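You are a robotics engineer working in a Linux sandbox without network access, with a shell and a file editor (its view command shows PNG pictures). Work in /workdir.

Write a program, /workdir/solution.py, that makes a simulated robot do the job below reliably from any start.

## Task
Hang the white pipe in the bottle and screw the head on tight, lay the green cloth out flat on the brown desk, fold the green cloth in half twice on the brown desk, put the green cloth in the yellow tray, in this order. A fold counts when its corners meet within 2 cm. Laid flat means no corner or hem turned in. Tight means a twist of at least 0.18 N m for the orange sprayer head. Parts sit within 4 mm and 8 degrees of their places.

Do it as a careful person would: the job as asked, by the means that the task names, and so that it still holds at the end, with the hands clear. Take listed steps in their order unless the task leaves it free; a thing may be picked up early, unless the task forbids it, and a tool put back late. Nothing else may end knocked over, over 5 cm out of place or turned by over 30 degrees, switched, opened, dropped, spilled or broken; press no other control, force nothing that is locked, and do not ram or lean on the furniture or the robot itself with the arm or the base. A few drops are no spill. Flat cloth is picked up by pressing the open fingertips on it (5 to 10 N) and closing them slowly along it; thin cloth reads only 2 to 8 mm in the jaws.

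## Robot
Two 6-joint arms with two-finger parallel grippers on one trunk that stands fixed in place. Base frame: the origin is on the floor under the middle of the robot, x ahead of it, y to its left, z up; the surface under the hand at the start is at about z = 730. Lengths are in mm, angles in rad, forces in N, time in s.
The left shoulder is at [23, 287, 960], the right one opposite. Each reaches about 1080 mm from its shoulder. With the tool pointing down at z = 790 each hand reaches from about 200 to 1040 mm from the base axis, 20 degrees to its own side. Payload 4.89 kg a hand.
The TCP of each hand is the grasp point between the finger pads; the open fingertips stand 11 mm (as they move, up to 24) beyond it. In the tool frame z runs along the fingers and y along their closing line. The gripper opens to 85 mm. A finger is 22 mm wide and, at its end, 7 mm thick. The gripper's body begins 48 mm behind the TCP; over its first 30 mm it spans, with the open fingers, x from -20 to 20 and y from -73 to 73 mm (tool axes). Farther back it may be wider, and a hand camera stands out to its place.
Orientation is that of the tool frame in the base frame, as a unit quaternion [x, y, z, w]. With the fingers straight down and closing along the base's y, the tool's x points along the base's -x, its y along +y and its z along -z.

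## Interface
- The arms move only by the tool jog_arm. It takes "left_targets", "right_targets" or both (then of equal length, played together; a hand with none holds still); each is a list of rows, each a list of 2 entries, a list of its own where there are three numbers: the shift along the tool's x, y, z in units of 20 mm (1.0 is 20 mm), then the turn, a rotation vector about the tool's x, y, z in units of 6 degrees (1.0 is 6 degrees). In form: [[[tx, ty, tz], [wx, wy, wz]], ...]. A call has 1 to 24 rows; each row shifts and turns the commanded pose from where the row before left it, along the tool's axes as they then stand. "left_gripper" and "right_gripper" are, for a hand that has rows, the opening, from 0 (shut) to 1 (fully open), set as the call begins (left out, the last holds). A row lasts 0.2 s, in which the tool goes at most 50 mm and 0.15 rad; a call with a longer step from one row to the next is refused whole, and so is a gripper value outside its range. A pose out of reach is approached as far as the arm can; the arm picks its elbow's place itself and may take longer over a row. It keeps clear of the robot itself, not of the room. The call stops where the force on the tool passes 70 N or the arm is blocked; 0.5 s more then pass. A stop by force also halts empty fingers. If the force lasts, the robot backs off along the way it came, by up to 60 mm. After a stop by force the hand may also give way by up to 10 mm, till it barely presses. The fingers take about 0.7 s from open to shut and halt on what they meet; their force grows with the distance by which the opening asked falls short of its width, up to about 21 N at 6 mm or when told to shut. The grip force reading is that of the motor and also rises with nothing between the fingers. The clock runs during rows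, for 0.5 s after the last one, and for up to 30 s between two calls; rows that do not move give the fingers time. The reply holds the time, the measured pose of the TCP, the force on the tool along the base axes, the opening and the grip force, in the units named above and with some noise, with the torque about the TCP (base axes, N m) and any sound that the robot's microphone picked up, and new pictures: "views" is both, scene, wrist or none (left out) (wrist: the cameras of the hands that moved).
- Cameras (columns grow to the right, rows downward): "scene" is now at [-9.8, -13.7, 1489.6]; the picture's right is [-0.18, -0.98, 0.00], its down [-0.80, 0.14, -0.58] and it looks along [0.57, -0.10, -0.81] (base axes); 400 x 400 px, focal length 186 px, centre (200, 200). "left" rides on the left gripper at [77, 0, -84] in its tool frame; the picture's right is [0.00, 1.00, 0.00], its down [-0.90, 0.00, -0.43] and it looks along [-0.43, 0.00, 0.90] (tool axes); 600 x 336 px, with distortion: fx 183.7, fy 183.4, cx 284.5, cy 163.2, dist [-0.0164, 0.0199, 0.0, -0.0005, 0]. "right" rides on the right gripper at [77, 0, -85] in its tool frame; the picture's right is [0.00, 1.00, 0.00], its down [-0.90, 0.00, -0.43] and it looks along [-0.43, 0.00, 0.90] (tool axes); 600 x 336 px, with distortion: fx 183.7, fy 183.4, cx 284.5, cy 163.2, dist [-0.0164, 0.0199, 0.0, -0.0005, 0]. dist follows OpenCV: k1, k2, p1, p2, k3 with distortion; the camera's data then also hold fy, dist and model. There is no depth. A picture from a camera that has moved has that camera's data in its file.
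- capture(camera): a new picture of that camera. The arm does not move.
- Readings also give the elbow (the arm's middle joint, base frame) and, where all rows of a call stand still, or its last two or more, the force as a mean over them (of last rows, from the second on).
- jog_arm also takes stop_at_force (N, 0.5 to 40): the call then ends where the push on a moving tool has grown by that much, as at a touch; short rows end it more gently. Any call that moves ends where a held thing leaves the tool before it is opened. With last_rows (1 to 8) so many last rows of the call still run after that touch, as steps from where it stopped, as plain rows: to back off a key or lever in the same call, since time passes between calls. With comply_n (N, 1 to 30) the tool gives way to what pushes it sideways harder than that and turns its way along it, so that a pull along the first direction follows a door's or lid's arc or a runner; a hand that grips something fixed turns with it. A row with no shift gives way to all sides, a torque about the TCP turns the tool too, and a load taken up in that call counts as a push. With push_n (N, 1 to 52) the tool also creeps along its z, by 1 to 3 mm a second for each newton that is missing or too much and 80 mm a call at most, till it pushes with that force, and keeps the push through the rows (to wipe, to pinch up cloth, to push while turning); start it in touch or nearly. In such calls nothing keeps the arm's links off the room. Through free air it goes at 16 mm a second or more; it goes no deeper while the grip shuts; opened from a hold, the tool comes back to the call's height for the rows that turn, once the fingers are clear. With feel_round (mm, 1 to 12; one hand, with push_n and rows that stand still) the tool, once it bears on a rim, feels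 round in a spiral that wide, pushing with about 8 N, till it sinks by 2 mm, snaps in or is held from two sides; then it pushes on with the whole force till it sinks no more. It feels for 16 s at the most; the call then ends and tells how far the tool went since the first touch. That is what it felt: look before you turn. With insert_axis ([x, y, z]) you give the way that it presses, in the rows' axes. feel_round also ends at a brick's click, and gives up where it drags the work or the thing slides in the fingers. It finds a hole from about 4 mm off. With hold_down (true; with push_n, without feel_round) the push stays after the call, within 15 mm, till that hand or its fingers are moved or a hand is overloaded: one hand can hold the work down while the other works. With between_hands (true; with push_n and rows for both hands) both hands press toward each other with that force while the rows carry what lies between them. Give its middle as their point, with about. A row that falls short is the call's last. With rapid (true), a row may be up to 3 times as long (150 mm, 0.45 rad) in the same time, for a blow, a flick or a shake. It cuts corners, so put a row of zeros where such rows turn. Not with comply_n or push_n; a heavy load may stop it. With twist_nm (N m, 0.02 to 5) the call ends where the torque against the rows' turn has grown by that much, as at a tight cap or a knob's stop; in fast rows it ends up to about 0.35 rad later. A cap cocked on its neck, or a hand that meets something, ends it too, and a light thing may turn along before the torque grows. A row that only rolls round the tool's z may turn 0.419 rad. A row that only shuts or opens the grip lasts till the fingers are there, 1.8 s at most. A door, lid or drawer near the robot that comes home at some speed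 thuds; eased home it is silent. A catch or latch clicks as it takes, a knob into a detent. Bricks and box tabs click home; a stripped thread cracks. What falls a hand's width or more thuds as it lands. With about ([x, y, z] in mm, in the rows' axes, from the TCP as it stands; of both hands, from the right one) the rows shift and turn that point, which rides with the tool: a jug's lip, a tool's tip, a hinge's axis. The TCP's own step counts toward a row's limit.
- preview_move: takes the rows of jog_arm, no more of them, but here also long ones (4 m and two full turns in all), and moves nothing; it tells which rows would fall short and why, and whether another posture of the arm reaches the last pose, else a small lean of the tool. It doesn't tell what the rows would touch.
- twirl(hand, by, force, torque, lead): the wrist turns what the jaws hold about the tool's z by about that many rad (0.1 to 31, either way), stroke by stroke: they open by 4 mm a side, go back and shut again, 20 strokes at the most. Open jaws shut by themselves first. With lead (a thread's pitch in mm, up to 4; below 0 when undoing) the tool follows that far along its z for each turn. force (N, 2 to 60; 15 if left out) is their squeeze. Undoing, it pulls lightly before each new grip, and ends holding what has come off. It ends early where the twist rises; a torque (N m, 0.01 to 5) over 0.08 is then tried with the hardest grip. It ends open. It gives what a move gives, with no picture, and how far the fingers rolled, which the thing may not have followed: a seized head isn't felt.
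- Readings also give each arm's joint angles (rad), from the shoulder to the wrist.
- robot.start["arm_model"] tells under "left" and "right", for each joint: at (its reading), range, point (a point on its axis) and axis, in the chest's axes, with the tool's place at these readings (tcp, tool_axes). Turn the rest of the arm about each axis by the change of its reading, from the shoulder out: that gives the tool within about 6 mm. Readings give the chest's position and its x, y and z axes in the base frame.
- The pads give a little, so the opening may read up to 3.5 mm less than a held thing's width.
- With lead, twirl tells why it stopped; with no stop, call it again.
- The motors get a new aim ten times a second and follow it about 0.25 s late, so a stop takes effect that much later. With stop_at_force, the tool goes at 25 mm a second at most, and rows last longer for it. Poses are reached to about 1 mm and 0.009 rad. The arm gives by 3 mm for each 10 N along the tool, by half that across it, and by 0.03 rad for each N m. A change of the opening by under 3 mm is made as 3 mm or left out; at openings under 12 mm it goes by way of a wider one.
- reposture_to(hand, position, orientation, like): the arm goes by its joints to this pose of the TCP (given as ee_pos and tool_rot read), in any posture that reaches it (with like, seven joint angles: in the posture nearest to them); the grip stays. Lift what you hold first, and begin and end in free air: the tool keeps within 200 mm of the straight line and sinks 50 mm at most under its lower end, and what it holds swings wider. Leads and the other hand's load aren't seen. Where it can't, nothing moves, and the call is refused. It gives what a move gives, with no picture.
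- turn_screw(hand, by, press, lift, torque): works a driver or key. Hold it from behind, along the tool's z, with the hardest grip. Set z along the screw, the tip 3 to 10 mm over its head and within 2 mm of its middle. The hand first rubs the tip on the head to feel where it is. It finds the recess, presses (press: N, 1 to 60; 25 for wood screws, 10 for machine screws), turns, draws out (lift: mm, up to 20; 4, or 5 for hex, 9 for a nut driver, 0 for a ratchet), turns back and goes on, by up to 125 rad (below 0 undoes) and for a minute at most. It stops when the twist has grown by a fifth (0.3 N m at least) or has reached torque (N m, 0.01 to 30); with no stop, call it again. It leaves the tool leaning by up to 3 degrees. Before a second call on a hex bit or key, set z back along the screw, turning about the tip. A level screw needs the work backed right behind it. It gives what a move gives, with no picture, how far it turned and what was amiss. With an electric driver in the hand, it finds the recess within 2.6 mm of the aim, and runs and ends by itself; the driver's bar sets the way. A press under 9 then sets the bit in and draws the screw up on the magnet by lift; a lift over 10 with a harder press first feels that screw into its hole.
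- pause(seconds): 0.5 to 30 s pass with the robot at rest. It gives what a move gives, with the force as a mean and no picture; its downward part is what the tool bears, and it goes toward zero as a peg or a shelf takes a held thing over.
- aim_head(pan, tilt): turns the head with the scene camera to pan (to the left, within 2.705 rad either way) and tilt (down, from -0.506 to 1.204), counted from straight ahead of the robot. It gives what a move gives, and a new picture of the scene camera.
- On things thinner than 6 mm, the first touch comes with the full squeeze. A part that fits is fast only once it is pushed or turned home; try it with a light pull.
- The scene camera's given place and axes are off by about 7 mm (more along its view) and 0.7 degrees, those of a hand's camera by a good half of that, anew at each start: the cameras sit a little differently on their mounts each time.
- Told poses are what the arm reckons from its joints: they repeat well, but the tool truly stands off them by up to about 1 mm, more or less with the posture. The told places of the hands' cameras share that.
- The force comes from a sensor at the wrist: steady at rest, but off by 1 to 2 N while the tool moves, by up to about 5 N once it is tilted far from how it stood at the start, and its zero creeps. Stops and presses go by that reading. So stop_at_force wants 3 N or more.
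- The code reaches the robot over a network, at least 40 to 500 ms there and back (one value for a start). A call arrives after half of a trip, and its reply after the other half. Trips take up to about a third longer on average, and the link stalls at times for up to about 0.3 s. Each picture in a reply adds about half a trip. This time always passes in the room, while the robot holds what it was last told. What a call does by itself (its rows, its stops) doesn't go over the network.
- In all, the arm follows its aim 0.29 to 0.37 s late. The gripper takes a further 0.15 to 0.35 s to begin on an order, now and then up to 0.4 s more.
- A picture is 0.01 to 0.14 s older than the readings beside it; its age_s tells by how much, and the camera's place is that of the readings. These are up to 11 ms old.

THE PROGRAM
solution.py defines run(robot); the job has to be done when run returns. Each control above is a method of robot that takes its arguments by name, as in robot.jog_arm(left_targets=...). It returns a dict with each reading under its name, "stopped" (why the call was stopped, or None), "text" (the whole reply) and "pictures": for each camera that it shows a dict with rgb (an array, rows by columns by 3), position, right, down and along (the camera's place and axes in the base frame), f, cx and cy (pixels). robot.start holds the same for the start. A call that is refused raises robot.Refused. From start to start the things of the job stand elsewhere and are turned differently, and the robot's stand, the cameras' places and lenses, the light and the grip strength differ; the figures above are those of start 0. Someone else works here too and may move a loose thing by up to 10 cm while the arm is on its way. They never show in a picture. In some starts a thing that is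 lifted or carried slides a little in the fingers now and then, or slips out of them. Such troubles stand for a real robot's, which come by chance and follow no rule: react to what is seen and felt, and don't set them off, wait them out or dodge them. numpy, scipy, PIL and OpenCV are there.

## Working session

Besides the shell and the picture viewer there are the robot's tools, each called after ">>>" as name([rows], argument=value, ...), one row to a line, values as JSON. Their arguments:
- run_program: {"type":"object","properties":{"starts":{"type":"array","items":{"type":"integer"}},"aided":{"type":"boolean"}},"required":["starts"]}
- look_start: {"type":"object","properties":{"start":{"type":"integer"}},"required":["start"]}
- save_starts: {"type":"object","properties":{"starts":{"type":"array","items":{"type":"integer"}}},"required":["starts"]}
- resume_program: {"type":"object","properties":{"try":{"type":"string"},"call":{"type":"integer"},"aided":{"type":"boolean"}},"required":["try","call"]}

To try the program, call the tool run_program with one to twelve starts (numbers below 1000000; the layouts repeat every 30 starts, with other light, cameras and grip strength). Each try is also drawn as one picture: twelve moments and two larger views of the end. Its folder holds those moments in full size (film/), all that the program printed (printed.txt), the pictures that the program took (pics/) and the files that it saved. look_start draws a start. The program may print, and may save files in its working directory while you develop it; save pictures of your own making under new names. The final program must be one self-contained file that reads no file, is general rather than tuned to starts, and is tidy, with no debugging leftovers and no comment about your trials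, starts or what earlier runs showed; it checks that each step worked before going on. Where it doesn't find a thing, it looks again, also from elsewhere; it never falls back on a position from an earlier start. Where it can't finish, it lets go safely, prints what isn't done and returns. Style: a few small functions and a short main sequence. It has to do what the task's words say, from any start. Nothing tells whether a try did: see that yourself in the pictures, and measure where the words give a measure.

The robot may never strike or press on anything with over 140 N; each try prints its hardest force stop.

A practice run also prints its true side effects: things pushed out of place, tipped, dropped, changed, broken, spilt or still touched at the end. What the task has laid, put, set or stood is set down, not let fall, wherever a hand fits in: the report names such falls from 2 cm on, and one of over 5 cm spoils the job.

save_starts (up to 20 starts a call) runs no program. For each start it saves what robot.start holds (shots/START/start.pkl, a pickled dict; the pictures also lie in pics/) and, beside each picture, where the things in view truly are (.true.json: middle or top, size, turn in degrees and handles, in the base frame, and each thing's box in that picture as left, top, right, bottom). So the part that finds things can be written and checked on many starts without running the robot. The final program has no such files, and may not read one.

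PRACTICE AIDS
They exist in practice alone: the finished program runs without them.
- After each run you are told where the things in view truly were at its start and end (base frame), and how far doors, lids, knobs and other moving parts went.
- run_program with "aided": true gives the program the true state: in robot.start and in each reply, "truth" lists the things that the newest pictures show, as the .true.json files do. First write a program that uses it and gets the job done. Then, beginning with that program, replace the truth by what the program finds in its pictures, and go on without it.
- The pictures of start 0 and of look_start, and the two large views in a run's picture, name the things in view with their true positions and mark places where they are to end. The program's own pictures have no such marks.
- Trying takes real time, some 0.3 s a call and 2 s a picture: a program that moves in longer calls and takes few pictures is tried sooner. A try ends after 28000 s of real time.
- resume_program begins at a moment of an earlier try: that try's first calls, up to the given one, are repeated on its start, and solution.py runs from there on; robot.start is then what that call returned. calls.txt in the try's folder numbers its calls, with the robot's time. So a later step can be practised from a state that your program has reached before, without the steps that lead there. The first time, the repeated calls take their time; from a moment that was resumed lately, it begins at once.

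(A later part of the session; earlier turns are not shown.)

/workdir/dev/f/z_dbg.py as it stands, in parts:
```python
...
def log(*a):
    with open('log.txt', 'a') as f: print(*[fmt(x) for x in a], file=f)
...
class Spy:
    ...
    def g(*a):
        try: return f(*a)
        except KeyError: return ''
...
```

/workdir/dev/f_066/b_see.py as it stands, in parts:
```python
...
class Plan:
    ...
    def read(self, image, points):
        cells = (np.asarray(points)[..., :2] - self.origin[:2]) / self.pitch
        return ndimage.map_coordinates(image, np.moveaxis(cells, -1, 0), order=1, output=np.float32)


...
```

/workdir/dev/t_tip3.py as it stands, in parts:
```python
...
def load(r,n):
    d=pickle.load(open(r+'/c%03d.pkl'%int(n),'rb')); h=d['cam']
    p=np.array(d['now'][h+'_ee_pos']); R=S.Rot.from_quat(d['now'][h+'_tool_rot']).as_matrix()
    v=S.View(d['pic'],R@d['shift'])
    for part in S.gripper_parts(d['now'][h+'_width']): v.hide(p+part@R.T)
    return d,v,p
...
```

```bash
cd /workdir/runs; for r in 0[456]*; do [ -f $r/log.txt ] && grep -q "^! seat" $r/log.txt && echo "$r $(grep -h '^! seat\|^! touch\|^! felt' $r/log.txt | head -4 | tr '\n' ' ') $(sed -n '/^! seat/,/capture/p' $r/log.txt | grep -o 'pipe \[[^]]*\] y[-0-9]* t[0-9]*' | tail -1) $(sed -n '1,/^! seat/p' $r/log.txt | grep -o 'pipe \[[^]]*\] y[-0-9]* t[0-9]*' | tail -1) $(sed -n '1,/^! seat/p' $r/log.txt | grep -o 'bottle \[[^]]*\]' | tail -1)"; done | awk '$4>17.5' | cut -c1-220; echo; sed -n '/^#13[6-9] /,/^#150 /p' 067_start438/log.txt | cut -c1-330
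```

```text
041_start26 ! seat 20.08 stop ! touch 52.50  pipe [619, -183, 823] y-104 t0 pipe [620, -183, 823] y-104 t1 bottle [620, -183, 809]
042_start104 ! seat 22.04 stop ! touch 63.90 ! felt 54.30 ! felt 54.20  pipe [511, -204, 823] y-65 t0 pipe [511, -205, 823] y-65 t1 bottle [511, -205, 809]
043_start105 ! seat 36.15 False ! seat 40.13 False ! seat 169.00 False ! seat 16.11 True  pipe [583, -272, 823] y-39 t0 pipe [584, -269, 843] y-39 t1 bottle [583, -272, 809]
043_start108 ! seat 95.11 False ! seat 29.20 False ! seat 35.17 False ! seat 64.26 False  pipe [592, -318, 741] y136 t86 pipe [465, -259, 903] y-38 t0 bottle [465, -260, 809]
043_start121 ! seat 53.13 False ! seat 34.23 False ! seat 48.97 False ! seat 28.16 False  pipe [489, -335, 741] y65 t86 pipe [510, -176, 860] y-39 t0 bottle [509, -175, 809]
043_start125 ! seat 155.18 False ! seat 168.62 False ! seat 57.29 False  pipe [618, -253, 741] y-156 t86 pipe [514, -357, 958] y-39 t0 bottle [513, -358, 809]
043_start126 ! seat 173.61 False ! seat 74.19 False ! seat 74.93 False ! seat 83.04 False  pipe [623, -277, 741] y-166 t86 pipe [499, -351, 980] y-39 t1 bottle [498, -351, 809]
043_start132 ! seat 79.39 False ! seat 157.39 False ! seat 156.85 False ! seat 45.21 False  pipe [524, -311, 741] y78 t86 pipe [509, -188, 885] y-39 t1 bottle [509, -189, 809]
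049_start210 ! seat 24.48 True ! touch 50.80  pipe [499, -189, 830] y-18 t1 pipe [500, -189, 830] y-18 t0 bottle [506, -187, 809]
050_start222 ! seat 24.08 True ! touch 50.10  pipe [513, -195, 823] y-56 t0 pipe [510, -190, 830] y-60 t2 bottle [512, -193, 809]
051_start235 ! seat 17.78 True ! touch 56.50 ! felt 50.30 True  pipe [509, -175, 823] y38 t0 pipe [508, -176, 823] y38 t1 bottle [509, -175, 809]
051_start240 ! seat 25.97 True ! touch 51.30  pipe [501, -188, 830] y-75 t2 pipe [504, -188, 830] y-75 t1 bottle [507, -185, 809]
051_start244 ! seat 21.99 True ! touch 51.90  pipe [462, -266, 823] y-65 t0 pipe [463, -266, 823] y-65 t1 bottle [461, -267, 809]
058_start249 ! seat 17.94 True ! touch 66.90 ! touch 51.10   pipe [472, -307, 823] y-65 t0 bottle [472, -307, 809]
058_start251 ! seat 18.03 True ! touch 50.20  pipe [580, -274, 823] y-44 t0 pipe [580, -275, 823] y-44 t1 bottle [580, -274, 809]
058_start252 ! seat 19.56 True ! touch 50.70  pipe [509, -187, 823] y-66 t0 pipe [508, -188, 823] y-66 t1 bottle [510, -187, 809]
064_start328 ! seat 152.85 False ! seat 13.68 True ! touch 56.90 ! felt 50.80 True  pipe [498, -200, 823] y-62 t0 pipe [512, -195, 962] y-65 t11 bottle [491, -209, 811]
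067_start432 ! seat 24.99 True ! touch 68.80 ! touch 67.20 ! touch 66.50  pipe [510, -191, 830] y-68 t0 pipe [510, -191, 830] y-68 t1 bottle [515, -195, 809]

#136 t268 desk_edge<put_away_cloth<perform {'left_gripper': 1.0} l [499.6, 606.2, 932.0] F[0, 0, 0] Tz-0.01 w85.1 g0
#137 capture left desk_edge<put_away_cloth<perform
! edge 1.00
#138 t270 park<find_cloth<lay_flat  r [399.8, -140.1, 1100.3] F[0, 0, 0] Tz0.00 w85.1 g0
#139 t273 survey<find_cloth<lay_flat {'left_gripper': 1.0} l [588.3, 169.3, 1071.5] F[0, 0, 0] Tz0.01 w85.1 g0
#140 capture left survey<find_cloth<lay_flat
#141 t276 survey<find_cloth<lay_flat {'left_gripper': 1.0} l [683.9, 294.3, 911.7] F[0, 0, 1] Tz0.01 w85.1 g0
#142 capture left survey<find_cloth<lay_flat
! drag
#143 t281 touch_down<drag<open_corner {'left_gripper': 0.0} l [656.0, 366.9, 777.3] F[1, 0, 0] Tz0.00 w0.0 g18
      = cloth [[675, 263, 750], [654, 193, 740], [570, 248, 731], [669, 336, 736]] 0.19 top 798
#144 t283 touch_down<drag<open_corner {'stop_at_force': 4} l [655.9, 366.9, 754.3] F[0, 0, 1] Tz0.01 w0.0 g18 stopped in row 9 (left hand): the force on the tool changed by as much as was asked; the commanded pose now lies on the row's line, as far along as the tool got
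      = cloth [[676, 263, 749], [654, 193, 740], [569, 248, 731], [669, 334, 734]] 0.19 top 798
#145 t285 drag<open_corner<lay_flat {'push_n': 4} l [707.6, 414.2, 754.1] F[0, 0, 1] Tz0.00 w0.0 g18 stopped in row 7 (left hand): the force on the tool passed its limit at 70 N (the readings are from after the stop); the commanded pose is now the measured one
      = cloth [[676, 263, 749], [654, 193, 740], [569, 248, 731], [671, 335, 734]] 0.19 top 798
! AGAIN an arm ran into something
#146 t287 grip<clear_hands<put_away_cloth {'left_gripper': 0.59} l [707.5, 414.2, 754.1] F[0, 0, 0] Tz-0.01 w50.5 g0
#147 t289 withdraw<clear_hands<put_away_cloth  l [707.4, 414.4, 803.6] F[0, 0, 0] Tz0.00 w50.5 g0
#148 t290 clear_hands<put_away_cloth<perform  l [707.8, 414.2, 984.6] F[0, 0, 0] Tz-0.01 w50.5 g0
#149 t293 park<clear_hands<put_away_cloth  l [430.7, 479.5, 1099.5] F[1, 0, 0] Tz-0.01 w50.5 g0
#150 t296 survey<find_cloth<lay_flat {'left_gripper': 1.0} l [587.8, 169.8, 1071.5] F[0, 0, 0] Tz0.02 w85.1 g0
```

```bash
cd /workdir/runs; cat > /tmp/p.py <<'EOF'
import glob,re,numpy as np
out=[]
for r in sorted(glob.glob('/workdir/runs/0[56]*')):
    try: L=open(r+'/log.txt').read().split('\n')
    except: continue
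    gz=pipe=bot=None; held=None
    for l in L:
        m=re.search(r'grip<pick<hang_pipe \{.right_gripper.: 0.0\} r \[([^]]*)\]',l)
        if m: gz=float(m.group(1).split(',')[2])
        m=re.search(r'pipe \[([^]]*)\] y\S+ t(\d+)',l)
        if m: pipe=np.array(eval(m.group(1))); tilt=int(m.group(2))
        m=re.search(r'bottle \[([^]]*)\]',l)
        if m: bot=np.array(eval(m.group(1)))
        if "lower_pipe" in l and "'stop_at_force': 4" in l and pipe is not None and bot is not None: held=(pipe-bot)[:2]
        if l.startswith('! seat') and gz and held is not None: out.append((gz,held[0],held[1],float(l.split()[2]),r[-12:])); break
out.sort()
for o in out[:6]+out[-16:]: print(o)
a=np.array([o[:4] for o in out]); print(len(a),np.median(a,0),np.polyfit(a[:,0]-761.5,a[:,1],1))
EOF
python3 /tmp/p.py; cd /workdir/dev; python3 - <<'EOF'
import sys; sys.path.insert(0,'/workdir/dev'); import final_066 as S, numpy as np, pickle
d=pickle.load(open('/workdir/runs/067_start438/c142.pkl','rb')); print(d['truth'].get('brown desk'))
import re
L=open('/workdir/runs/067_start438/log.txt').read()
EOF
sed -n '/^#15[1-9] /p' /workdir/runs/067_start438/log.txt | cut -c1-200; grep -h "drag<open_corner<lay_flat {'push_n" /workdir/runs/06[2-7]*/log.txt | grep -o "l \[[^]]*\]" | sort | tail -12 | tr '\n' ' '
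```

```text
(760.4, np.int64(3), np.int64(0), 14.49, '058_start254')
(760.6, np.int64(0), np.int64(-2), 15.81, '058_start247')
(760.6, np.int64(1), np.int64(-1), 17.48, '050_start226')
(760.8, np.int64(-1), np.int64(0), 14.78, '067_start434')
(760.8, np.int64(0), np.int64(-3), 18.03, '058_start251')
(760.9, np.int64(-2), np.int64(1), 13.38, '051_start242')
(762.0, np.int64(-5), np.int64(-2), 15.83, '067_start402')
(762.0, np.int64(-1), np.int64(-1), 13.38, '064_start303')
(762.0, np.int64(0), np.int64(-1), 12.98, '064_start309')
(762.1, np.int64(0), np.int64(0), 13.58, '067_start448')
(762.2, np.int64(-1), np.int64(-1), 14.78, '058_start250')
(762.3, np.int64(1), np.int64(-1), 14.68, '058_start248')
(762.4, np.int64(-2), np.int64(-1), 15.08, '051_start239')
(762.4, np.int64(1), np.int64(2), 15.38, '064_start312')
(762.6, np.int64(-1), np.int64(-1), 13.38, '050_start224')
(763.5, np.int64(-1), np.int64(-1), 15.58, '050_start233')
(764.4, np.int64(-2), np.int64(-2), 16.58, '050_start231')
(765.2, np.int64(-1), np.int64(-1), 15.48, '058_start253')
(765.7, np.int64(-3), np.int64(-2), 17.78, '051_start235')
(765.7, np.int64(-2), np.int64(3), 24.08, '050_start222')
(766.0, np.int64(-5), np.int64(5), 24.99, '067_start432')
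(766.1, np.int64(-4), np.int64(-2), 25.97, '051_start240')
60 [761.5     0.      0.     14.815] [-0.73493856 -0.05895627]
{'name': 'brown desk', 'top': [713.0, 5.0, 730.0], 'size': [1180.0, 826.0], 'yaw': -90.0}
#151 capture left survey<find_cloth<lay_flat
#152 t298 survey<find_cloth<lay_flat {'left_gripper': 1.0} l [683.3, 293.8, 912.8] F[0, 0, 1] Tz0.03 w85.1 g0
#153 capture left survey<find_cloth<lay_flat
#154 t303 touch_down<drag<open_corner {'left_gripper': 0.0} l [659.7, 361.8, 777.1] F[0, 0, 0] Tz0.02 w0.0 g18
#155 t305 touch_down<drag<open_corner {'stop_at_force': 4} l [659.8, 360.7, 754.2] F[1, 0, 1] Tz0.01 w0.0 g17 stopped in row 8 (left hand): the force on the tool changed by as much as was asked; the c
#156 t307 drag<open_corner<lay_flat {'push_n': 4} l [721.9, 402.3, 754.0] F[-2, -1, 4] Tz-0.03 w0.0 g17
#157 t309 drag<open_corner<lay_flat  l [721.5, 402.4, 842.7] F[0, 0, -1] Tz0.01 w0.0 g18
#158 t311 survey<open_corner<lay_flat {'left_gripper': 1.0} l [755.1, 384.8, 892.3] F[0, 0, 0] Tz0.01 w85.1 g0
#159 capture left survey<open_corner<lay_flat
l [713.9, 438.5, 754.8] l [714.3, 414.2, 754.0] l [716.5, 409.5, 753.7] l [717.0, 437.8, 754.4] l [721.9, 402.3, 754.0] l [729.0, 509.5, 756.2] l [729.7, 507.3, 756.7] l [732.2, 508.2, 756.1] l [736.1, 423.0, 756.6] l [739.1, 423.4, 756.3] l [739.2, 425.7, 756.0] l [739.4, 420.7, 756.1] 
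```

View /workdir/runs/067_start438/film.png

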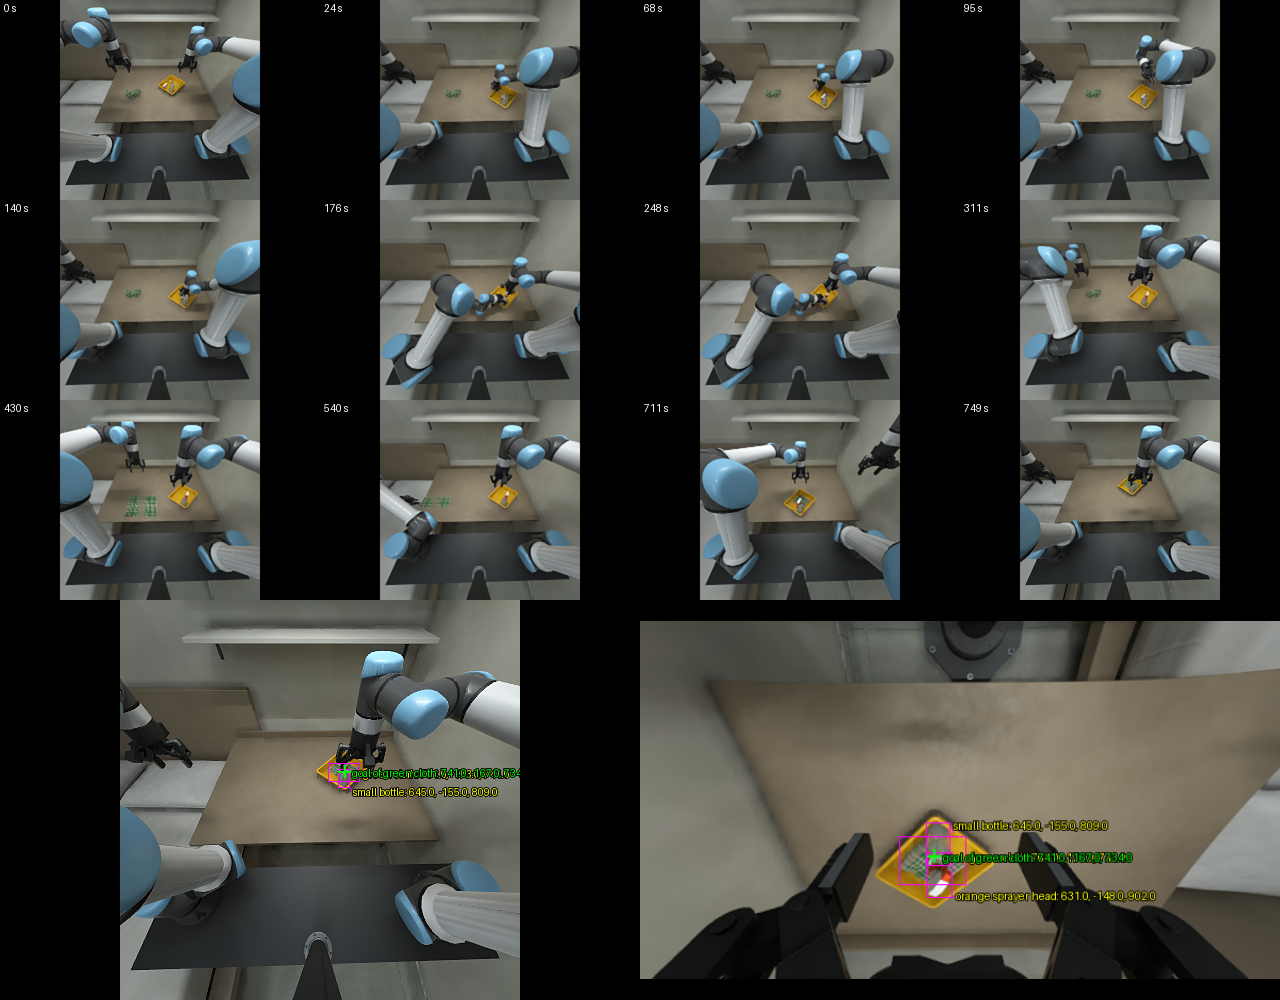

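```bash
cd /workdir/dev; cat > /tmp/v.py <<'EOF'
import pickle,numpy as np,cv2
D=pickle.load(open('/workdir/tmp/tips.pkl','rb'))
for d in D: d['in']=(d['off'][0]+d['off'][1])/2**.5; d['L']=np.log(cv2.GaussianBlur(d['rgb'].astype(np.float32),(0,0),2)+8)
D.sort(key=lambda d:-d['in'])
I=lambda a,b:slice(int((a+14)*2),int((b+14)*2))
def prof(d,lo=3,hi=11):
    L=d['L']; desk=np.median(np.vstack([L[I(-12,-6),I(-12,15)].reshape(-1,3),L[I(-12,15),I(-12,-6)].reshape(-1,3)]),0)
    return L-desk
def chroma(X): return np.linalg.norm(X-X.mean(-1,keepdims=True),axis=-1)
def f1(d,a=3,b=11):
    X=np.linalg.norm(prof(d),axis=-1); return X[I(a,b),I(a,b)].mean()/X[I(a,b),I(a+27,b+27)].mean()
def f2(d,a=3,b=12):
    X=prof(d); g=X[...,1]-X[...,0]; return g[I(a,b),I(a+2,b+2)].mean()/g[I(a,b),I(a+29,b+29)].mean()
def f3(d,a=4,b=12):
    X=prof(d); g=X[...,1]-X[...,0]; return g[I(a,b),I(a,b)].mean()/g[I(14,45),I(14,45)].mean()
def f4(d):
    X=prof(d); g=X[...,1]-X[...,0]; g=g/g[I(14,45),I(14,45)].mean(); u,v=np.indices(g.shape)*.5-14
    m=(g>0.35)&(u>-4)&(v>-4); return np.sort((u+v)[m])[30]/100
def f5(d):
    X=prof(d); g=X[...,1]-X[...,0]; g=g/g[I(14,45),I(14,45)].mean(); u,v=np.indices(g.shape)*.5-14
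    m=(g>0.25)&(u>-4)&(v>-4); return np.sort((u+v)[m])[30]/100
for name,f,s in (('f1',f1,1),('f2',f2,1),('f3',f3,1),('f4',f4,-1),('f5',f5,-1)):
    v=np.array([f(d) for d in D]); i=np.array([d['in'] for d in D]); S=lambda x:sorted((x*100).astype(int).tolist())[::s]
    print(name,'bad(>=14):',(v[i>=14]*100).astype(int).tolist()); print('   8..14:',S(v[(i<14)&(i>=8)])); print('   good worst:',S(v[i<8])[:30],'median',int(np.median(v[i<8])*100))
EOF
python3 /tmp/v.py
```

```text
f1 bad(>=14): [36, 96, 65, 14, 27, 20, 30, 57, 85, 98, 93, 89, 119, 92, 117, 122, 49]
   8..14: [25, 32, 43, 46, 48, 51, 51, 52, 52, 53, 56, 56, 61, 65, 66, 67, 81, 82, 91, 102, 110, 138, 162, 208]
   good worst: [28, 28, 37, 37, 40, 42, 42, 43, 44, 46, 47, 48, 50, 51, 51, 52, 52, 52, 53, 54, 54, 54, 56, 56, 57, 58, 58, 59, 59, 60] median 107
f2 bad(>=14): [17, 27, 20, 19, 32, 23, 27, 41, 51, 92, 86, 61, 158, 110, 108, 111, 54]
   8..14: [16, 24, 25, 32, 35, 47, 47, 48, 48, 56, 65, 67, 67, 73, 73, 74, 75, 75, 78, 89, 100, 102, 102, 369]
   good worst: [16, 19, 23, 23, 24, 30, 32, 33, 37, 39, 39, 40, 42, 42, 42, 43, 47, 49, 51, 51, 56, 56, 56, 58, 59, 59, 60, 60, 60, 60] median 93
f3 bad(>=14): [10, 13, 11, 15, 27, 20, 28, 37, 50, 64, 48, 47, 117, 99, 112, 111, 31]
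   8..14: [7, 14, 17, 17, 19, 29, 32, 32, 36, 37, 41, 42, 43, 44, 45, 47, 55, 66, 66, 82, 89, 91, 95, 109]
   good worst: [8, 13, 14, 15, 18, 19, 22, 28, 28, 29, 30, 30, 31, 31, 32, 32, 32, 34, 36, 37, 38, 41, 41, 42, 45, 45, 46, 46, 47, 48] median 81
f4 bad(>=14): [20, 20, 20, 19, 18, 18, 18, 15, 12, 6, 14, 15, 7, 9, 9, 9, 17]
   8..14: [21, 20, 20, 19, 17, 17, 17, 17, 17, 17, 16, 16, 16, 16, 16, 15, 13, 13, 12, 11, 11, 7, 5, 2]
   good worst: [19, 18, 18, 18, 17, 17, 16, 16, 16, 16, 16, 16, 16, 16, 15, 15, 15, 15, 15, 15, 15, 15, 15, 15, 15, 15, 15, 15, 15, 15] median 11
f5 bad(>=14): [20, 19, 18, 18, 17, 18, 17, 13, 11, 5, 13, 13, 6, 8, 8, 8, 16]
   8..14: [20, 19, 19, 18, 16, 16, 16, 16, 16, 16, 15, 15, 15, 15, 15, 14, 12, 11, 11, 11, 10, 6, 4, 0]
   good worst: [18, 17, 17, 17, 16, 15, 15, 15, 15, 15, 15, 15, 14, 14, 14, 14, 14, 14, 14, 14, 14, 14, 14, 14, 14, 14, 14, 14, 14, 13] median 10
```

```bash
cd /workdir/dev; wc -l f/*.py; cat f/a_rig.py f/b_see.py
```

```text
  221 f/a_rig.py
  315 f/b_see.py
  305 f/c_bottle.py
  499 f/d_cloth.py
   75 f/e_main.py
   16 f/x_cloth.py
   43 f/x_iron.py
   11 f/x_reach.py
   14 f/x_res.py
   11 f/x_tab.py
   54 f/x_tmp.py
   99 f/z_dbg.py
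 1663 total
"""Puts the spray bottle together, then lays the cloth flat, folds it twice and puts it in the tray."""
from collections import namedtuple
from itertools import combinations

import cv2
import numpy as np
from scipy import ndimage
from scipy.spatial.transform import Rotation as Rot

X, Y, UP = np.eye(3)
HANDS = ("left", "right")
SIDE = {"left": 1, "right": -1}
STILL = [[0, 0, 0], [0, 0, 0]]
CAMERA_AT = np.array([77.0, 0.0, -84.5])
CAMERA_PITCH = 0.444
FINGERTIP = 25.0
DESK = 730.0
TOUCH = DESK + FINGERTIP


class Trouble(Exception):
    """A step that could not be done."""


# ---- Geometry

def unit(v):
    v = np.asarray(v, float)
    return v / max(np.linalg.norm(v), 1e-9)


def dist(a, b):
    return float(np.linalg.norm(np.subtract(a, b)))


def way(angle):
    return np.array([np.cos(angle), np.sin(angle), 0.0])


def bearing(v):
    return float(np.arctan2(v[1], v[0]))


def normal(direction):
    return np.cross(UP, direction)


def wrap(angle):
    return (angle + np.pi) % (2 * np.pi) - np.pi


def at(p, z):
    return np.array([p[0], p[1], z], float)


def turn(rotvec):
    return Rot.from_rotvec(rotvec).as_matrix()


def lattice(*axes):
    return np.stack(np.meshgrid(*axes, indexing="ij"), -1).reshape(-1, len(axes))


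def tool_down(heading, lean=(0, 0, 0)):
    """Fingers down, camera towards `heading`; the wrist then leans over by the level vector `lean` (rad)."""
    return turn(np.cross(UP, lean)) @ np.column_stack([way(heading), -way(heading + np.pi / 2), -UP])


def heading_and_lean(R):
    """The inverse of tool_down."""
    back = -R[:, 2]
    lean = unit(back * [1, 1, 0]) * np.arccos(np.clip(back[2], -1, 1))
    return bearing(turn(-np.cross(UP, lean)) @ R[:, 0]), lean


def across(direction, prefer=np.pi):
    """Fingers down, the jaws closing along a level direction, the camera near the heading `prefer`."""
    heading = bearing(direction) + np.pi / 2
    return tool_down(min((heading, heading + np.pi), key=lambda h: abs(wrap(h - prefer))))


def turned(R, was, becomes):
    return turn(UP * wrap(bearing(becomes) - bearing(was))) @ R


def tip_pose(tip, R):
    return tip - FINGERTIP * R[:, 2], R


def camera_pose(eye, heading, pitch=0.0):
    """The tool pose that puts its camera at `eye`, looking `pitch` away from straight down."""
    R = tool_down(heading, way(heading) * (pitch - CAMERA_PITCH))
    return np.asarray(eye, float) - R @ CAMERA_AT, R


# ---- Moving

BASE = {hand: np.array([60.0, 420.0 * SIDE[hand], 960.0]) for hand in HANDS}
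PARK = {"left": np.array([430, 480, 1100]), "right": np.array([400, -140, 1100])}
Posture = namedtuple("Posture", "stretch bend roll")


def posture(hand, p, R):
    """How far the arm stretches for a tool pose, and its last two joint angles."""
    wrist = p - 242 * R[:, 2] - BASE[hand]
    sideways = normal(way(bearing(wrist) + SIDE[hand] * np.arcsin(min(134 / np.hypot(*wrist[:2]), 1))))
    link = unit(np.cross(R[:, 2], sideways))
    return Posture(dist(wrist + 127 * SIDE[hand] * sideways, 100 * link), np.arccos(np.clip(R[:, 2] @ sideways, -1, 1)),
                   np.arctan2(np.cross(-link, R[:, 0]) @ R[:, 2], -link @ R[:, 0]))


def reachable(hand, p, R):
    stretch, bend, roll = posture(hand, p, R)
    return 230 < stretch < 800 and 0.3 < bend < np.pi - 0.3 and abs(roll) < 2.95


def rolled(hand, p, R, lowest=-2.97, highest=2.97):
    """R turned about the fingers until the wrist's roll lies between two angles."""
    roll = posture(hand, p, R).roll
    return R @ turn(UP * (np.clip(roll, lowest, highest) - roll))


def glide(hand, start, end, n):
    """n poses from start to end, rolling the way that keeps the wrist inside its range."""
    (p0, R0), (p1, R1) = start, end
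    (h0, lean0), (h1, lean1) = heading_and_lean(R0), heading_and_lean(R1)
    roll = posture(hand, p0, R0).roll - posture(hand, p1, R1).roll
    h1 = h0 + roll + wrap(h1 - h0 - roll)
    return [(p0 + (p1 - p0) * s, tool_down(h0 + (h1 - h0) * s, lean0 + (lean1 - lean0) * s))
            for s in np.arange(1, n + 1) / n]


def to_rows(poses):
    return [[(R0.T @ (p1 - p0) / 20).tolist(), (Rot.from_matrix(R0.T @ R1).as_rotvec(degrees=True) / 6).tolist()]
            for (p0, R0), (p1, R1) in zip(poses, poses[1:])]


class Rig:
    """The robot with its newest readings, moved by poses in the base frame."""

    def __init__(self, robot):
        self.robot, self.now = robot, robot.start
        self.camera_shift = {h: camera_error(View(robot.start["pictures"][h]), *self.pose(h)) for h in HANDS}

    def pose(self, hand):
        return np.array(self.now[hand + "_ee_pos"]), Rot.from_quat(self.now[hand + "_tool_rot"]).as_matrix()

    def place(self, hand):
        return self.pose(hand)[0]

    def fingertips(self, hand):
        p, R = self.pose(hand)
        return p + FINGERTIP * R[:, 2]

    def width(self, hand):
        return self.now[hand + "_width"]

    def jog(self, rows, grip=None, **options):
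        """Plays {hand: rows} with the jaws opened to `grip` mm; tells whether the rows ran to their end."""
        if grip is not None:
            options.update({hand + "_gripper": grip / 85 for hand in rows})
        for first in range(0, max(map(len, rows.values())), 24):
            self.now = self.robot.jog_arm(**{h + "_targets": r[first:first + 24] for h, r in rows.items()}, **options)
            if any(word in (self.now["stopped"] or "") for word in ("limit", "blocked")):
                raise Trouble("an arm ran into something")
            if self.now["stopped"]:
                return False
        return True

    def travel(self, routes, step=40, **options):
        """Moves the hands together through {hand: [(position, rotation or None), ...]}, `step` mm a row."""
        poses = {hand: [self.pose(hand)] for hand in routes}
        for goals in zip(*routes.values()):
            legs, n = {}, 1
            for hand, (p, R) in zip(routes, goals):
                start = poses[hand][-1]
                legs[hand] = start, (np.asarray(p, float), rolled(hand, p, start[1] if R is None else R))
                shift, spin = 12 * np.linalg.norm(to_rows([start] + glide(hand, *legs[hand], 12)), axis=2).max(axis=0)
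                n = max(n, int(np.ceil(max(shift * 20 / step, spin / 1.35))))
            for hand in routes:
                poses[hand] += glide(hand, *legs[hand], n)
        return self.jog({hand: to_rows(poses[hand]) for hand in routes}, **options)

    def go(self, hand, p, R=None, **options):
        return self.travel({hand: [(p, R)]}, **options)

    def settle(self, hand, p, R, grip=None):
        """Goes to a pose and takes out what is left of the error."""
        self.go(hand, p, R, grip=grip)
        self.go(hand, p, R)

    def shift(self, hands, by, **options):
        return self.travel({h: [(self.place(h) + by, None)] for h in hands}, **options)

    def withdraw(self, hand, mm, **options):
        self.shift([hand], -mm * self.pose(hand)[1][:, 2], **options)

    def park(self, hand):
        if dist(self.place(hand), PARK[hand]) > 10:
            self.go(hand, PARK[hand], tool_down(np.pi))

    def grip(self, hand, mm, rows=2):
        self.jog({hand: [STILL] * rows}, mm)
        return self.width(hand)

    def let_go(self, hands, opening=50):
        self.jog({h: [STILL] * 2 for h in hands}, opening)
        self.shift(hands, 90 * UP)

    def look(self, hand):
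        p, R = self.pose(hand)
        view = View(self.robot.capture(camera=hand)["pictures"][hand], R @ self.camera_shift[hand])
        for part in gripper_parts(self.width(hand)):
            view.hide(p + part @ R.T)
        return view

    def look_from(self, hand, eye, heading=np.pi, pitch=0.25):
        self.go(hand, *camera_pose(eye, heading, pitch), grip=85)
        return self.look(hand)


# ---- Seeing

class View:
    """A picture and the geometry of its camera."""

    def __init__(self, picture, shift=0.0):
        self.rgb = np.asarray(picture["rgb"])
        self.eye = np.array(picture["position"], float) + shift
        self.axes = np.array([picture["right"], picture["down"], picture["along"]], float)
        self.focal = np.array([picture["f"], picture.get("fy", picture["f"])])
        self.centre = np.array([picture["cx"], picture["cy"]])
        self.lens = np.array(picture.get("dist", np.zeros(5)), float)
        self.clear = np.ones(self.rgb.shape[:2], np.float32)

    def pixels(self, points):
        c = (np.asarray(points, float) - self.eye) @ self.axes.T
        depth = np.maximum(c[..., 2], 1e-3)
        x, y = c[..., 0] / depth, c[..., 1] / depth
        k1, k2, p1, p2, k3 = self.lens
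        r2 = np.minimum(x * x + y * y, 5.0)
        gain = 1 + r2 * (k1 + r2 * (k2 + r2 * k3))
        x, y = x * gain + 2 * p1 * x * y + p2 * (r2 + 2 * x * x), y * gain + p1 * (r2 + 2 * y * y) + 2 * p2 * x * y
        return np.stack([x, y], -1) * self.focal + self.centre

    def hide(self, points):
        cv2.fillConvexPoly(self.clear, cv2.convexHull(self.pixels(points).astype(np.int32)), 0)

    def sample(self, points, image):
        uv = np.clip(self.pixels(points), -1e4, 1e4).astype(np.float32)
        return cv2.remap(image, uv[..., 0], uv[..., 1], cv2.INTER_LINEAR)


class Plan:
    """A level square of the room as a view shows it from above; rows run along x, columns along y."""

    def __init__(self, view, centre, half, z, pitch):
        self.origin, self.pitch = at(centre, z) - [half, half, 0], pitch
        n = int(2 * half / pitch) + 1
        self.points = self.place(np.indices((n, n)).transpose(1, 2, 0))
        self.rgb = view.sample(self.points, view.rgb).astype(np.float32)
        self.seen = view.sample(self.points, view.clear) > 0.99

    def place(self, cells):
        cells = np.asarray(cells, float)
        return self.origin + np.concatenate([cells, 0 * cells[..., :1]], -1) * self.pitch

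    def read(self, image, points):
        cells = (np.asarray(points)[..., :2] - self.origin[:2]) / self.pitch
        return ndimage.map_coordinates(image, np.moveaxis(cells, -1, 0), order=1, output=np.float32)


def smooth(image, sigma):
    return cv2.GaussianBlur(np.asarray(image, np.float32), (0, 0), sigma)


def closed(mask, radius):
    disc = cv2.getStructuringElement(cv2.MORPH_ELLIPSE, (2 * radius + 1,) * 2)
    return cv2.morphologyEx(mask.astype(np.uint8), cv2.MORPH_CLOSE, disc)


def biggest(mask):
    labels, _ = ndimage.label(mask)
    return labels == 1 + np.argmax(np.bincount(labels.ravel(), minlength=2)[1:])


def tint(rgb, a, b):
    """How much one colour channel outweighs another."""
    rgb = np.asarray(rgb, np.float32) + 12
    return np.log(rgb[..., a] / rgb[..., b])


def climb(score, start, steps, rounds):
    """The parameters near `start` with the best score; `score` rates many rows of parameters at once."""
    best, steps = np.array(start, float), np.array(steps, float)
    for _ in range(rounds):
        trials = best + lattice(*[np.arange(-3, 4)] * len(best)) * steps
        scores = score(trials)
        best, steps = trials[np.argmax(scores)], steps / 2.5
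    return best, float(scores.max())


def placed(shape, poses):
    """The flat points of `shape` moved by each of the poses (x, y, angle)."""
    c, s = np.cos(poses[:, 2:3]), np.sin(poses[:, 2:3])
    u, v = np.transpose(shape)
    return np.stack([poses[:, :1] + c * u - s * v, poses[:, 1:2] + s * u + c * v], -1)


def gripper_parts(opening):
    """Corner points of both fingers and the palm (tool frame)."""
    y, tip = opening / 2, FINGERTIP - 14 * (opening / 85) ** 3
    outline = (y - 2, tip), (y + 11, tip), (y + 40, tip - 52), (80, -62), (y - 4, -45)
    finger = np.array([[x, a, z] for x in (-14, 14) for a, z in outline])
    return finger, finger * [1, -1, 1], lattice([-38, 38], [-45, 45], [-55, -70])


def pad_outline(margin):
    """Points along the edges of both open finger pads, `margin` outside them (tool frame)."""
    x, y, z = 11 + margin, 42.5 - margin, 7.5 + margin
    edges = [([x, 44, z], [x, 47.5, z]), ([9, y, z], [-9, y, z]), ([-x, y, 5], [-x, y, -19])]
    half = np.vstack([np.linspace(a, b, 10) for a, b in edges])
    return np.vstack([half, half * [1, -1, 1]])


def camera_error(view, p, R):
    """How far a hand's camera sits off its told place (tool frame), from where the open fingers show."""
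    light = np.log(smooth(view.rgb.mean(2), 0.6) + 8)

    def contrast(shifts, margin=0.7, cap=2.0):
        outer, inner = (view.sample(p + (pad_outline(m) - shifts[:, None]) @ R.T, light) for m in (margin, -margin))
        return np.minimum(outer - inner, cap).mean(1)

    trials = lattice(np.arange(-11, 12), np.arange(-11, 12), np.arange(-18, 19, 1.5))
    return climb(contrast, trials[np.argmax(contrast(trials, 1.2, 0.5))], [0.5, 0.5, 0.8], 4)[0]


# ---- Finding the tray and the parts

FLOOR, RIM, NECK = DESK + 4, DESK + 53, DESK + 154
TRAY = (270.0, 226.0)
Thing = namedtuple("Thing", "fit place heading")


def blobs(plan, image, size, count):
    """The places where an image is brightest against its surroundings."""
    image = smooth(image, size) - smooth(image, 3 * size)
    cells = np.argwhere((image == ndimage.maximum_filter(image, 7)) & plan.seen)
    return plan.place(cells[np.argsort(-image[tuple(cells.T)])[:count]])


def match(plan, image, seeds, edges, step):
    """Fits edges (u0, v0, u1, v1) and their mirror images, each brighter by `step` on its left, round a seed."""
    ends = np.array(edges + [(u1, -v1, u0, -v0) for u0, v0, u1, v1 in edges], float).reshape(-1, 2, 2)
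    points = np.vstack([np.linspace(a, b, 8) for a, b in ends])
    left = np.repeat([unit(b - a)[::-1] * [-1, 1] for a, b in ends], 8, 0)

    def contrasts(poses, gaps=(2.5, -5), cap=step):
        inner, outer = (plan.read(image, placed(points + gap * left, poses)) for gap in gaps)
        return np.clip((inner - outer) / cap, -1, 1).reshape(len(poses), len(ends), 8).mean(2)

    def fit(poses):
        each = contrasts(poses)
        return (each.mean(1) + each.min(1)) / 2

    trials = [lattice([x], [y], np.arange(0, 2 * np.pi, 0.025)) for x, y, _ in seeds]
    starts = np.array([poses[np.argmax(contrasts(poses).mean(1))] for poses in trials])
    starts = starts[np.argsort(-contrasts(starts).mean(1))[:8]]
    pose, best = max((climb(fit, start, [2, 2, 0.03], 2) for start in starts), key=lambda result: result[1])
    pose, _ = climb(lambda poses: contrasts(poses, (2, -2), 9 * step).mean(1), pose, [1, 1, 0.015], 3)
    return Thing(best, at(pose, DESK), pose[2])


def yellow_patch(plan):
    return plan.points[biggest(closed((smooth(tint(plan.rgb, 0, 2), 0.7) > 0.8) & plan.seen, 3))]


def find_tray(view, around):
    """The tray's middle and the way along its longer side."""
    plan = Plan(view, around, 340, RIM, 2.0)
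    patch = yellow_patch(plan)
    if len(patch) < 500:
        return Thing(0, at(around, DESK), 0)
    seeds = at(cv2.minAreaRect(patch[:, :2].astype(np.float32))[0], DESK) + lattice(*[np.arange(-36, 37, 6)] * 2, [0])
    u, v = np.array(TRAY) / 2
    edges = [(-u, v - 15, -u, 15 - v), (15 - u, -v, u - 15, -v), (u, 15 - v, u, v - 15)]
    return match(plan, np.clip(smooth(tint(plan.rgb, 0, 2), 0.7), 0.5, 1.1), seeds, edges, 0.2)


def find_pipe(view, around):
    """The pipe's flange and the way from there to its short end."""
    plan = Plan(view, around, 260, FLOOR + 10, 1.0)
    pale = smooth(tint(plan.rgb, 2, 0) + 0.5 * np.log(plan.rgb[..., 2] + 12), 0.8)
    edges = [(-135, -2.5, -80, -2.5), (-75, -2.5, -20, -2.5), (-7, -9, 2, -9), (6, -6, 12, -6), (15.5, -4, 15.5, 0)]
    fit, place, heading = match(plan, pale, blobs(plan, pale, 5, 60), edges, 0.8)
    parallax = 8 * (view.eye - place) @ way(heading) / (view.eye[2] - plan.origin[2])
    return Thing(fit, place + parallax * way(heading), heading)


def find_head(view, around):
    """The axis of the head's collar and the way its nozzle points."""
    plan = Plan(view, around, 230, FLOOR + 60, 1.0)
    r, g, b = np.moveaxis(smooth(plan.rgb, 0.7) + 10, -1, 0)
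    red = np.clip((r - g - 0.48 * (r - b)) / r / 0.15, 0, 1)
    white = np.clip(1 - (g - b) / r / 0.5, 0, 1) * (1 - red) - red
    edges = [(-58, -9, -36, -9), (-32, -9, -12, -9), (-7, -4, -7, 0), (3, -6.5, -3, -6.5)]
    nozzle = match(plan, white, blobs(plan, red, 4, 10), edges, 0.5)
    return nozzle._replace(place=nozzle.place - 42 * way(nozzle.heading))


def find_bottle(view, around):
    """The bottle's axis, from the pale ring under its neck."""
    plan = Plan(view, around, 230, NECK - 30, 1.0)
    light = np.log(smooth(plan.rgb[..., 2], 0.7) + 12)
    grey = np.clip(1 - abs(smooth(tint(plan.rgb, 0, 2), 1)) / 0.5, 0, 1) * plan.seen
    circle = np.array([way(a)[:2] for a in np.arange(0, 2 * np.pi, np.pi / 16)])

    def ring(places, inner=14.5, outer=19.5, cap=0.3):
        pale, dark, plain = (plan.read(image, places[:, None, :2] + radius * circle)
                             for image, radius in ((light, inner), (light, outer), (grey, inner)))
        return np.minimum((pale - dark) / cap, np.minimum(3 * plain, 1)).mean(1)

    trials = plan.points[::2, ::2].reshape(-1, 3)
    start = trials[np.argmax(ring(trials))]
    place, _ = climb(lambda places: ring(places, 15.5, 18.5, 0.6), start[:2], [0.8, 0.8], 2)
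    return Thing(ring(start[None])[0], at(place, DESK), 0)


def pipe_direction(view, p, R, top, down):
    """The way that the held pipe points (tool frame), from a view of its side; None if it does not show."""
    pale = smooth(tint(view.rgb, 2, 0) + np.log(view.rgb[..., 2] + 12.0), 0.6)
    poses = lattice(np.arange(-7, 7.5), [0], np.arctan2(down[2], down[0]) + np.arange(-0.5, 0.5, 0.008))
    poses[:, :2] = top[::2] + poses[:, :1] * [down[2], -down[0]]
    tube, left, right = (view.sample(p + placed(lattice(np.arange(40, 150, 4), [v]), poses) @ R.T[::2], pale)
                         for v in (0, 6, -6))
    ridge = np.clip(abs(2 * tube - left - right) - abs(left - right), 0, 0.3).mean(1)
    angle = poses[np.argmax(ridge), 2]
    log('! pd%d/%.1f' % (ridge.max() * 100, np.degrees(wrap(angle - np.arctan2(down[2], down[0])))))  #dbg
    return np.array([np.cos(angle), 0, np.sin(angle)]) if ridge.max() > 0.12 else None


# ---- Finding the cloth

SIDES = (276.0, 314.0)
Corner = namedtuple("Corner", "fit place sides")
Box = namedtuple("Box", "middle ahead left depth width")


def find_edge(view, around):
    """The y where the brown of the desk ends on the left; None if that does not show."""
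    plan = Plan(view, around, 200, DESK, 1.0)
    brown = smooth(tint(plan.rgb, 0, 2), 1.5)
    step = (np.clip(brown[:, :-6] - brown[:, 6:], -0.3, 0.3) * (plan.seen[:, :-6] & plan.seen[:, 6:])).mean(0)
    return plan.origin[1] + 3 + np.argmax(step) if step.max() > 0.04 else None


class Cloth:
    """The cloth as one view shows it: the desk points that it covers, and those of its corners that lie open."""

    def __init__(self, view, around):
        self.plan = plan = Plan(view, around, 330, DESK + 2, 2.0)
        rgb = smooth(plan.rgb, 0.5) + 4
        green, blue = np.log(rgb[..., 1] / rgb[..., 0]), np.log(rgb[..., 2] / rgb[..., 0])
        plain = plan.seen & (green < np.median(green[plan.seen]))
        green, blue = green - np.median(green[plain]), blue - np.median(blue[plain])
        green = (green - 0.6 * np.maximum(smooth(blue, 1), 0)) * plan.seen
        strong = smooth(green, 1.5) > 0.15
        if strong.sum() < 150:
            raise Trouble("lost sight of the cloth")
        self.green = green / np.percentile(green[strong], 80)
        self.mask = self.outline()
        self.points = plan.place(np.argwhere(self.mask))
        self.middle = self.points.mean(0)
        self.area = len(self.points) * plan.pitch ** 2
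        self.hull = cv2.convexHull(self.points[:, :2].astype(np.float32))

    def outline(self):
        """The green patches near the largest one, and the pale band between them."""
        labels, n = ndimage.label(closed(smooth(self.green, 0.7) > 0.3, 3))
        weight = ndimage.sum(self.green > 0.6, labels, np.arange(1, n + 1))
        near = np.unique(labels[ndimage.distance_transform_edt(labels != 1 + np.argmax(weight)) < 42])
        return closed(np.isin(labels, [k for k in near if k and weight[k - 1] > 15]), 36)

    def corner_fit(self, poses, mirror):
        """How well the plaid fits a corner at each pose, the angle being that of the short side."""
        inside = lattice(np.arange(2, 48, 3.0), np.arange(2, 50, 3.0))
        rim = np.array([p for a in range(-8, 45, 6) for b in (-5, -11) for p in ((a, b), (b, a))])
        u, v = inside.T
        plaid = 0.7 * np.cos(2 * np.pi * (u - 15.5) / 16.3) * (u > 6) - np.cos(2 * np.pi * (v - 1.5) / 13.5)
        cloth, desk = (self.plan.read(self.green, placed(s * [1, mirror], poses)) for s in (inside, rim))
        cloth -= cloth.mean(1, keepdims=True)
        likeness = cloth @ unit(plaid - plaid.mean()) / (np.linalg.norm(cloth, axis=1) + 1e-6)
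        return likeness - 2 * np.maximum(desk - 0.1, 0).mean(1)

    def corners(self):
        """The open corners, best first, each with the ways along its short and its long side."""
        found = []
        edge = max(cv2.findContours(self.mask, cv2.RETR_EXTERNAL, cv2.CHAIN_APPROX_NONE)[0], key=len)
        for point in self.plan.place(cv2.approxPolyDP(edge, 4, True)[:, 0, ::-1]):
            near = self.points[np.linalg.norm(self.points - point, axis=1) < 35]
            for mirror in (1, -1) if len(near) <= 420 else ():
                angle = bearing(near.mean(0) - point) - mirror * np.pi / 4
                trials = [*point[:2], angle] + lattice(*[np.arange(-12, 13, 3)] * 2, np.arange(-0.5, 0.55, 0.125))
                start = trials[np.argmax(self.corner_fit(trials, mirror))]
                pose, fit = climb(lambda poses: self.corner_fit(poses, mirror), start, [0.8, 0.8, 0.03], 1)
                corner = Corner(fit, at(pose, DESK), (way(pose[2]), way(pose[2] + mirror * np.pi / 2)))
                beside = corner.place + 15 * corner.sides[0] - 25 * corner.sides[1]
                if fit > 0.3 and cv2.pointPolygonTest(self.hull, tuple(beside[:2].tolist()), False) <= 0:
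                    found.append(corner)
        found.sort(key=lambda corner: -corner.fit)
        return [c for k, c in enumerate(found) if all(dist(c.place, better.place) > 35 for better in found[:k])]

    def tip(self, direction):
        """The outermost point of the cloth in a direction, and the way from there into the cloth."""
        reach = self.points @ direction
        tip = self.points[reach > reach.max() - 2].mean(0)
        return tip, unit(self.points[np.linalg.norm(self.points - tip, axis=1) < 45].mean(0) - tip)

    def corner_towards(self, direction):
        return self.tip(unit(direction))[0] + 6 * unit(direction)

    def box(self):
        """The smallest rectangle round the cloth."""
        centre, (depth, width), degrees = cv2.minAreaRect(self.hull)
        ahead = way(np.radians(degrees))
        if abs(ahead[0]) < abs(ahead[1]):
            ahead, depth, width = normal(ahead), width, depth
        ahead = ahead * np.sign(ahead[0])
        return Box(at(centre, DESK), ahead, normal(ahead), depth, width)

    def gap(self):
        """How far the cloth stays from a corner of its box, at worst."""
        corners = cv2.boxPoints(cv2.minAreaRect(self.hull))
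        return max(np.linalg.norm(self.points[:, :2] - p, axis=1).min() for p in corners)
```

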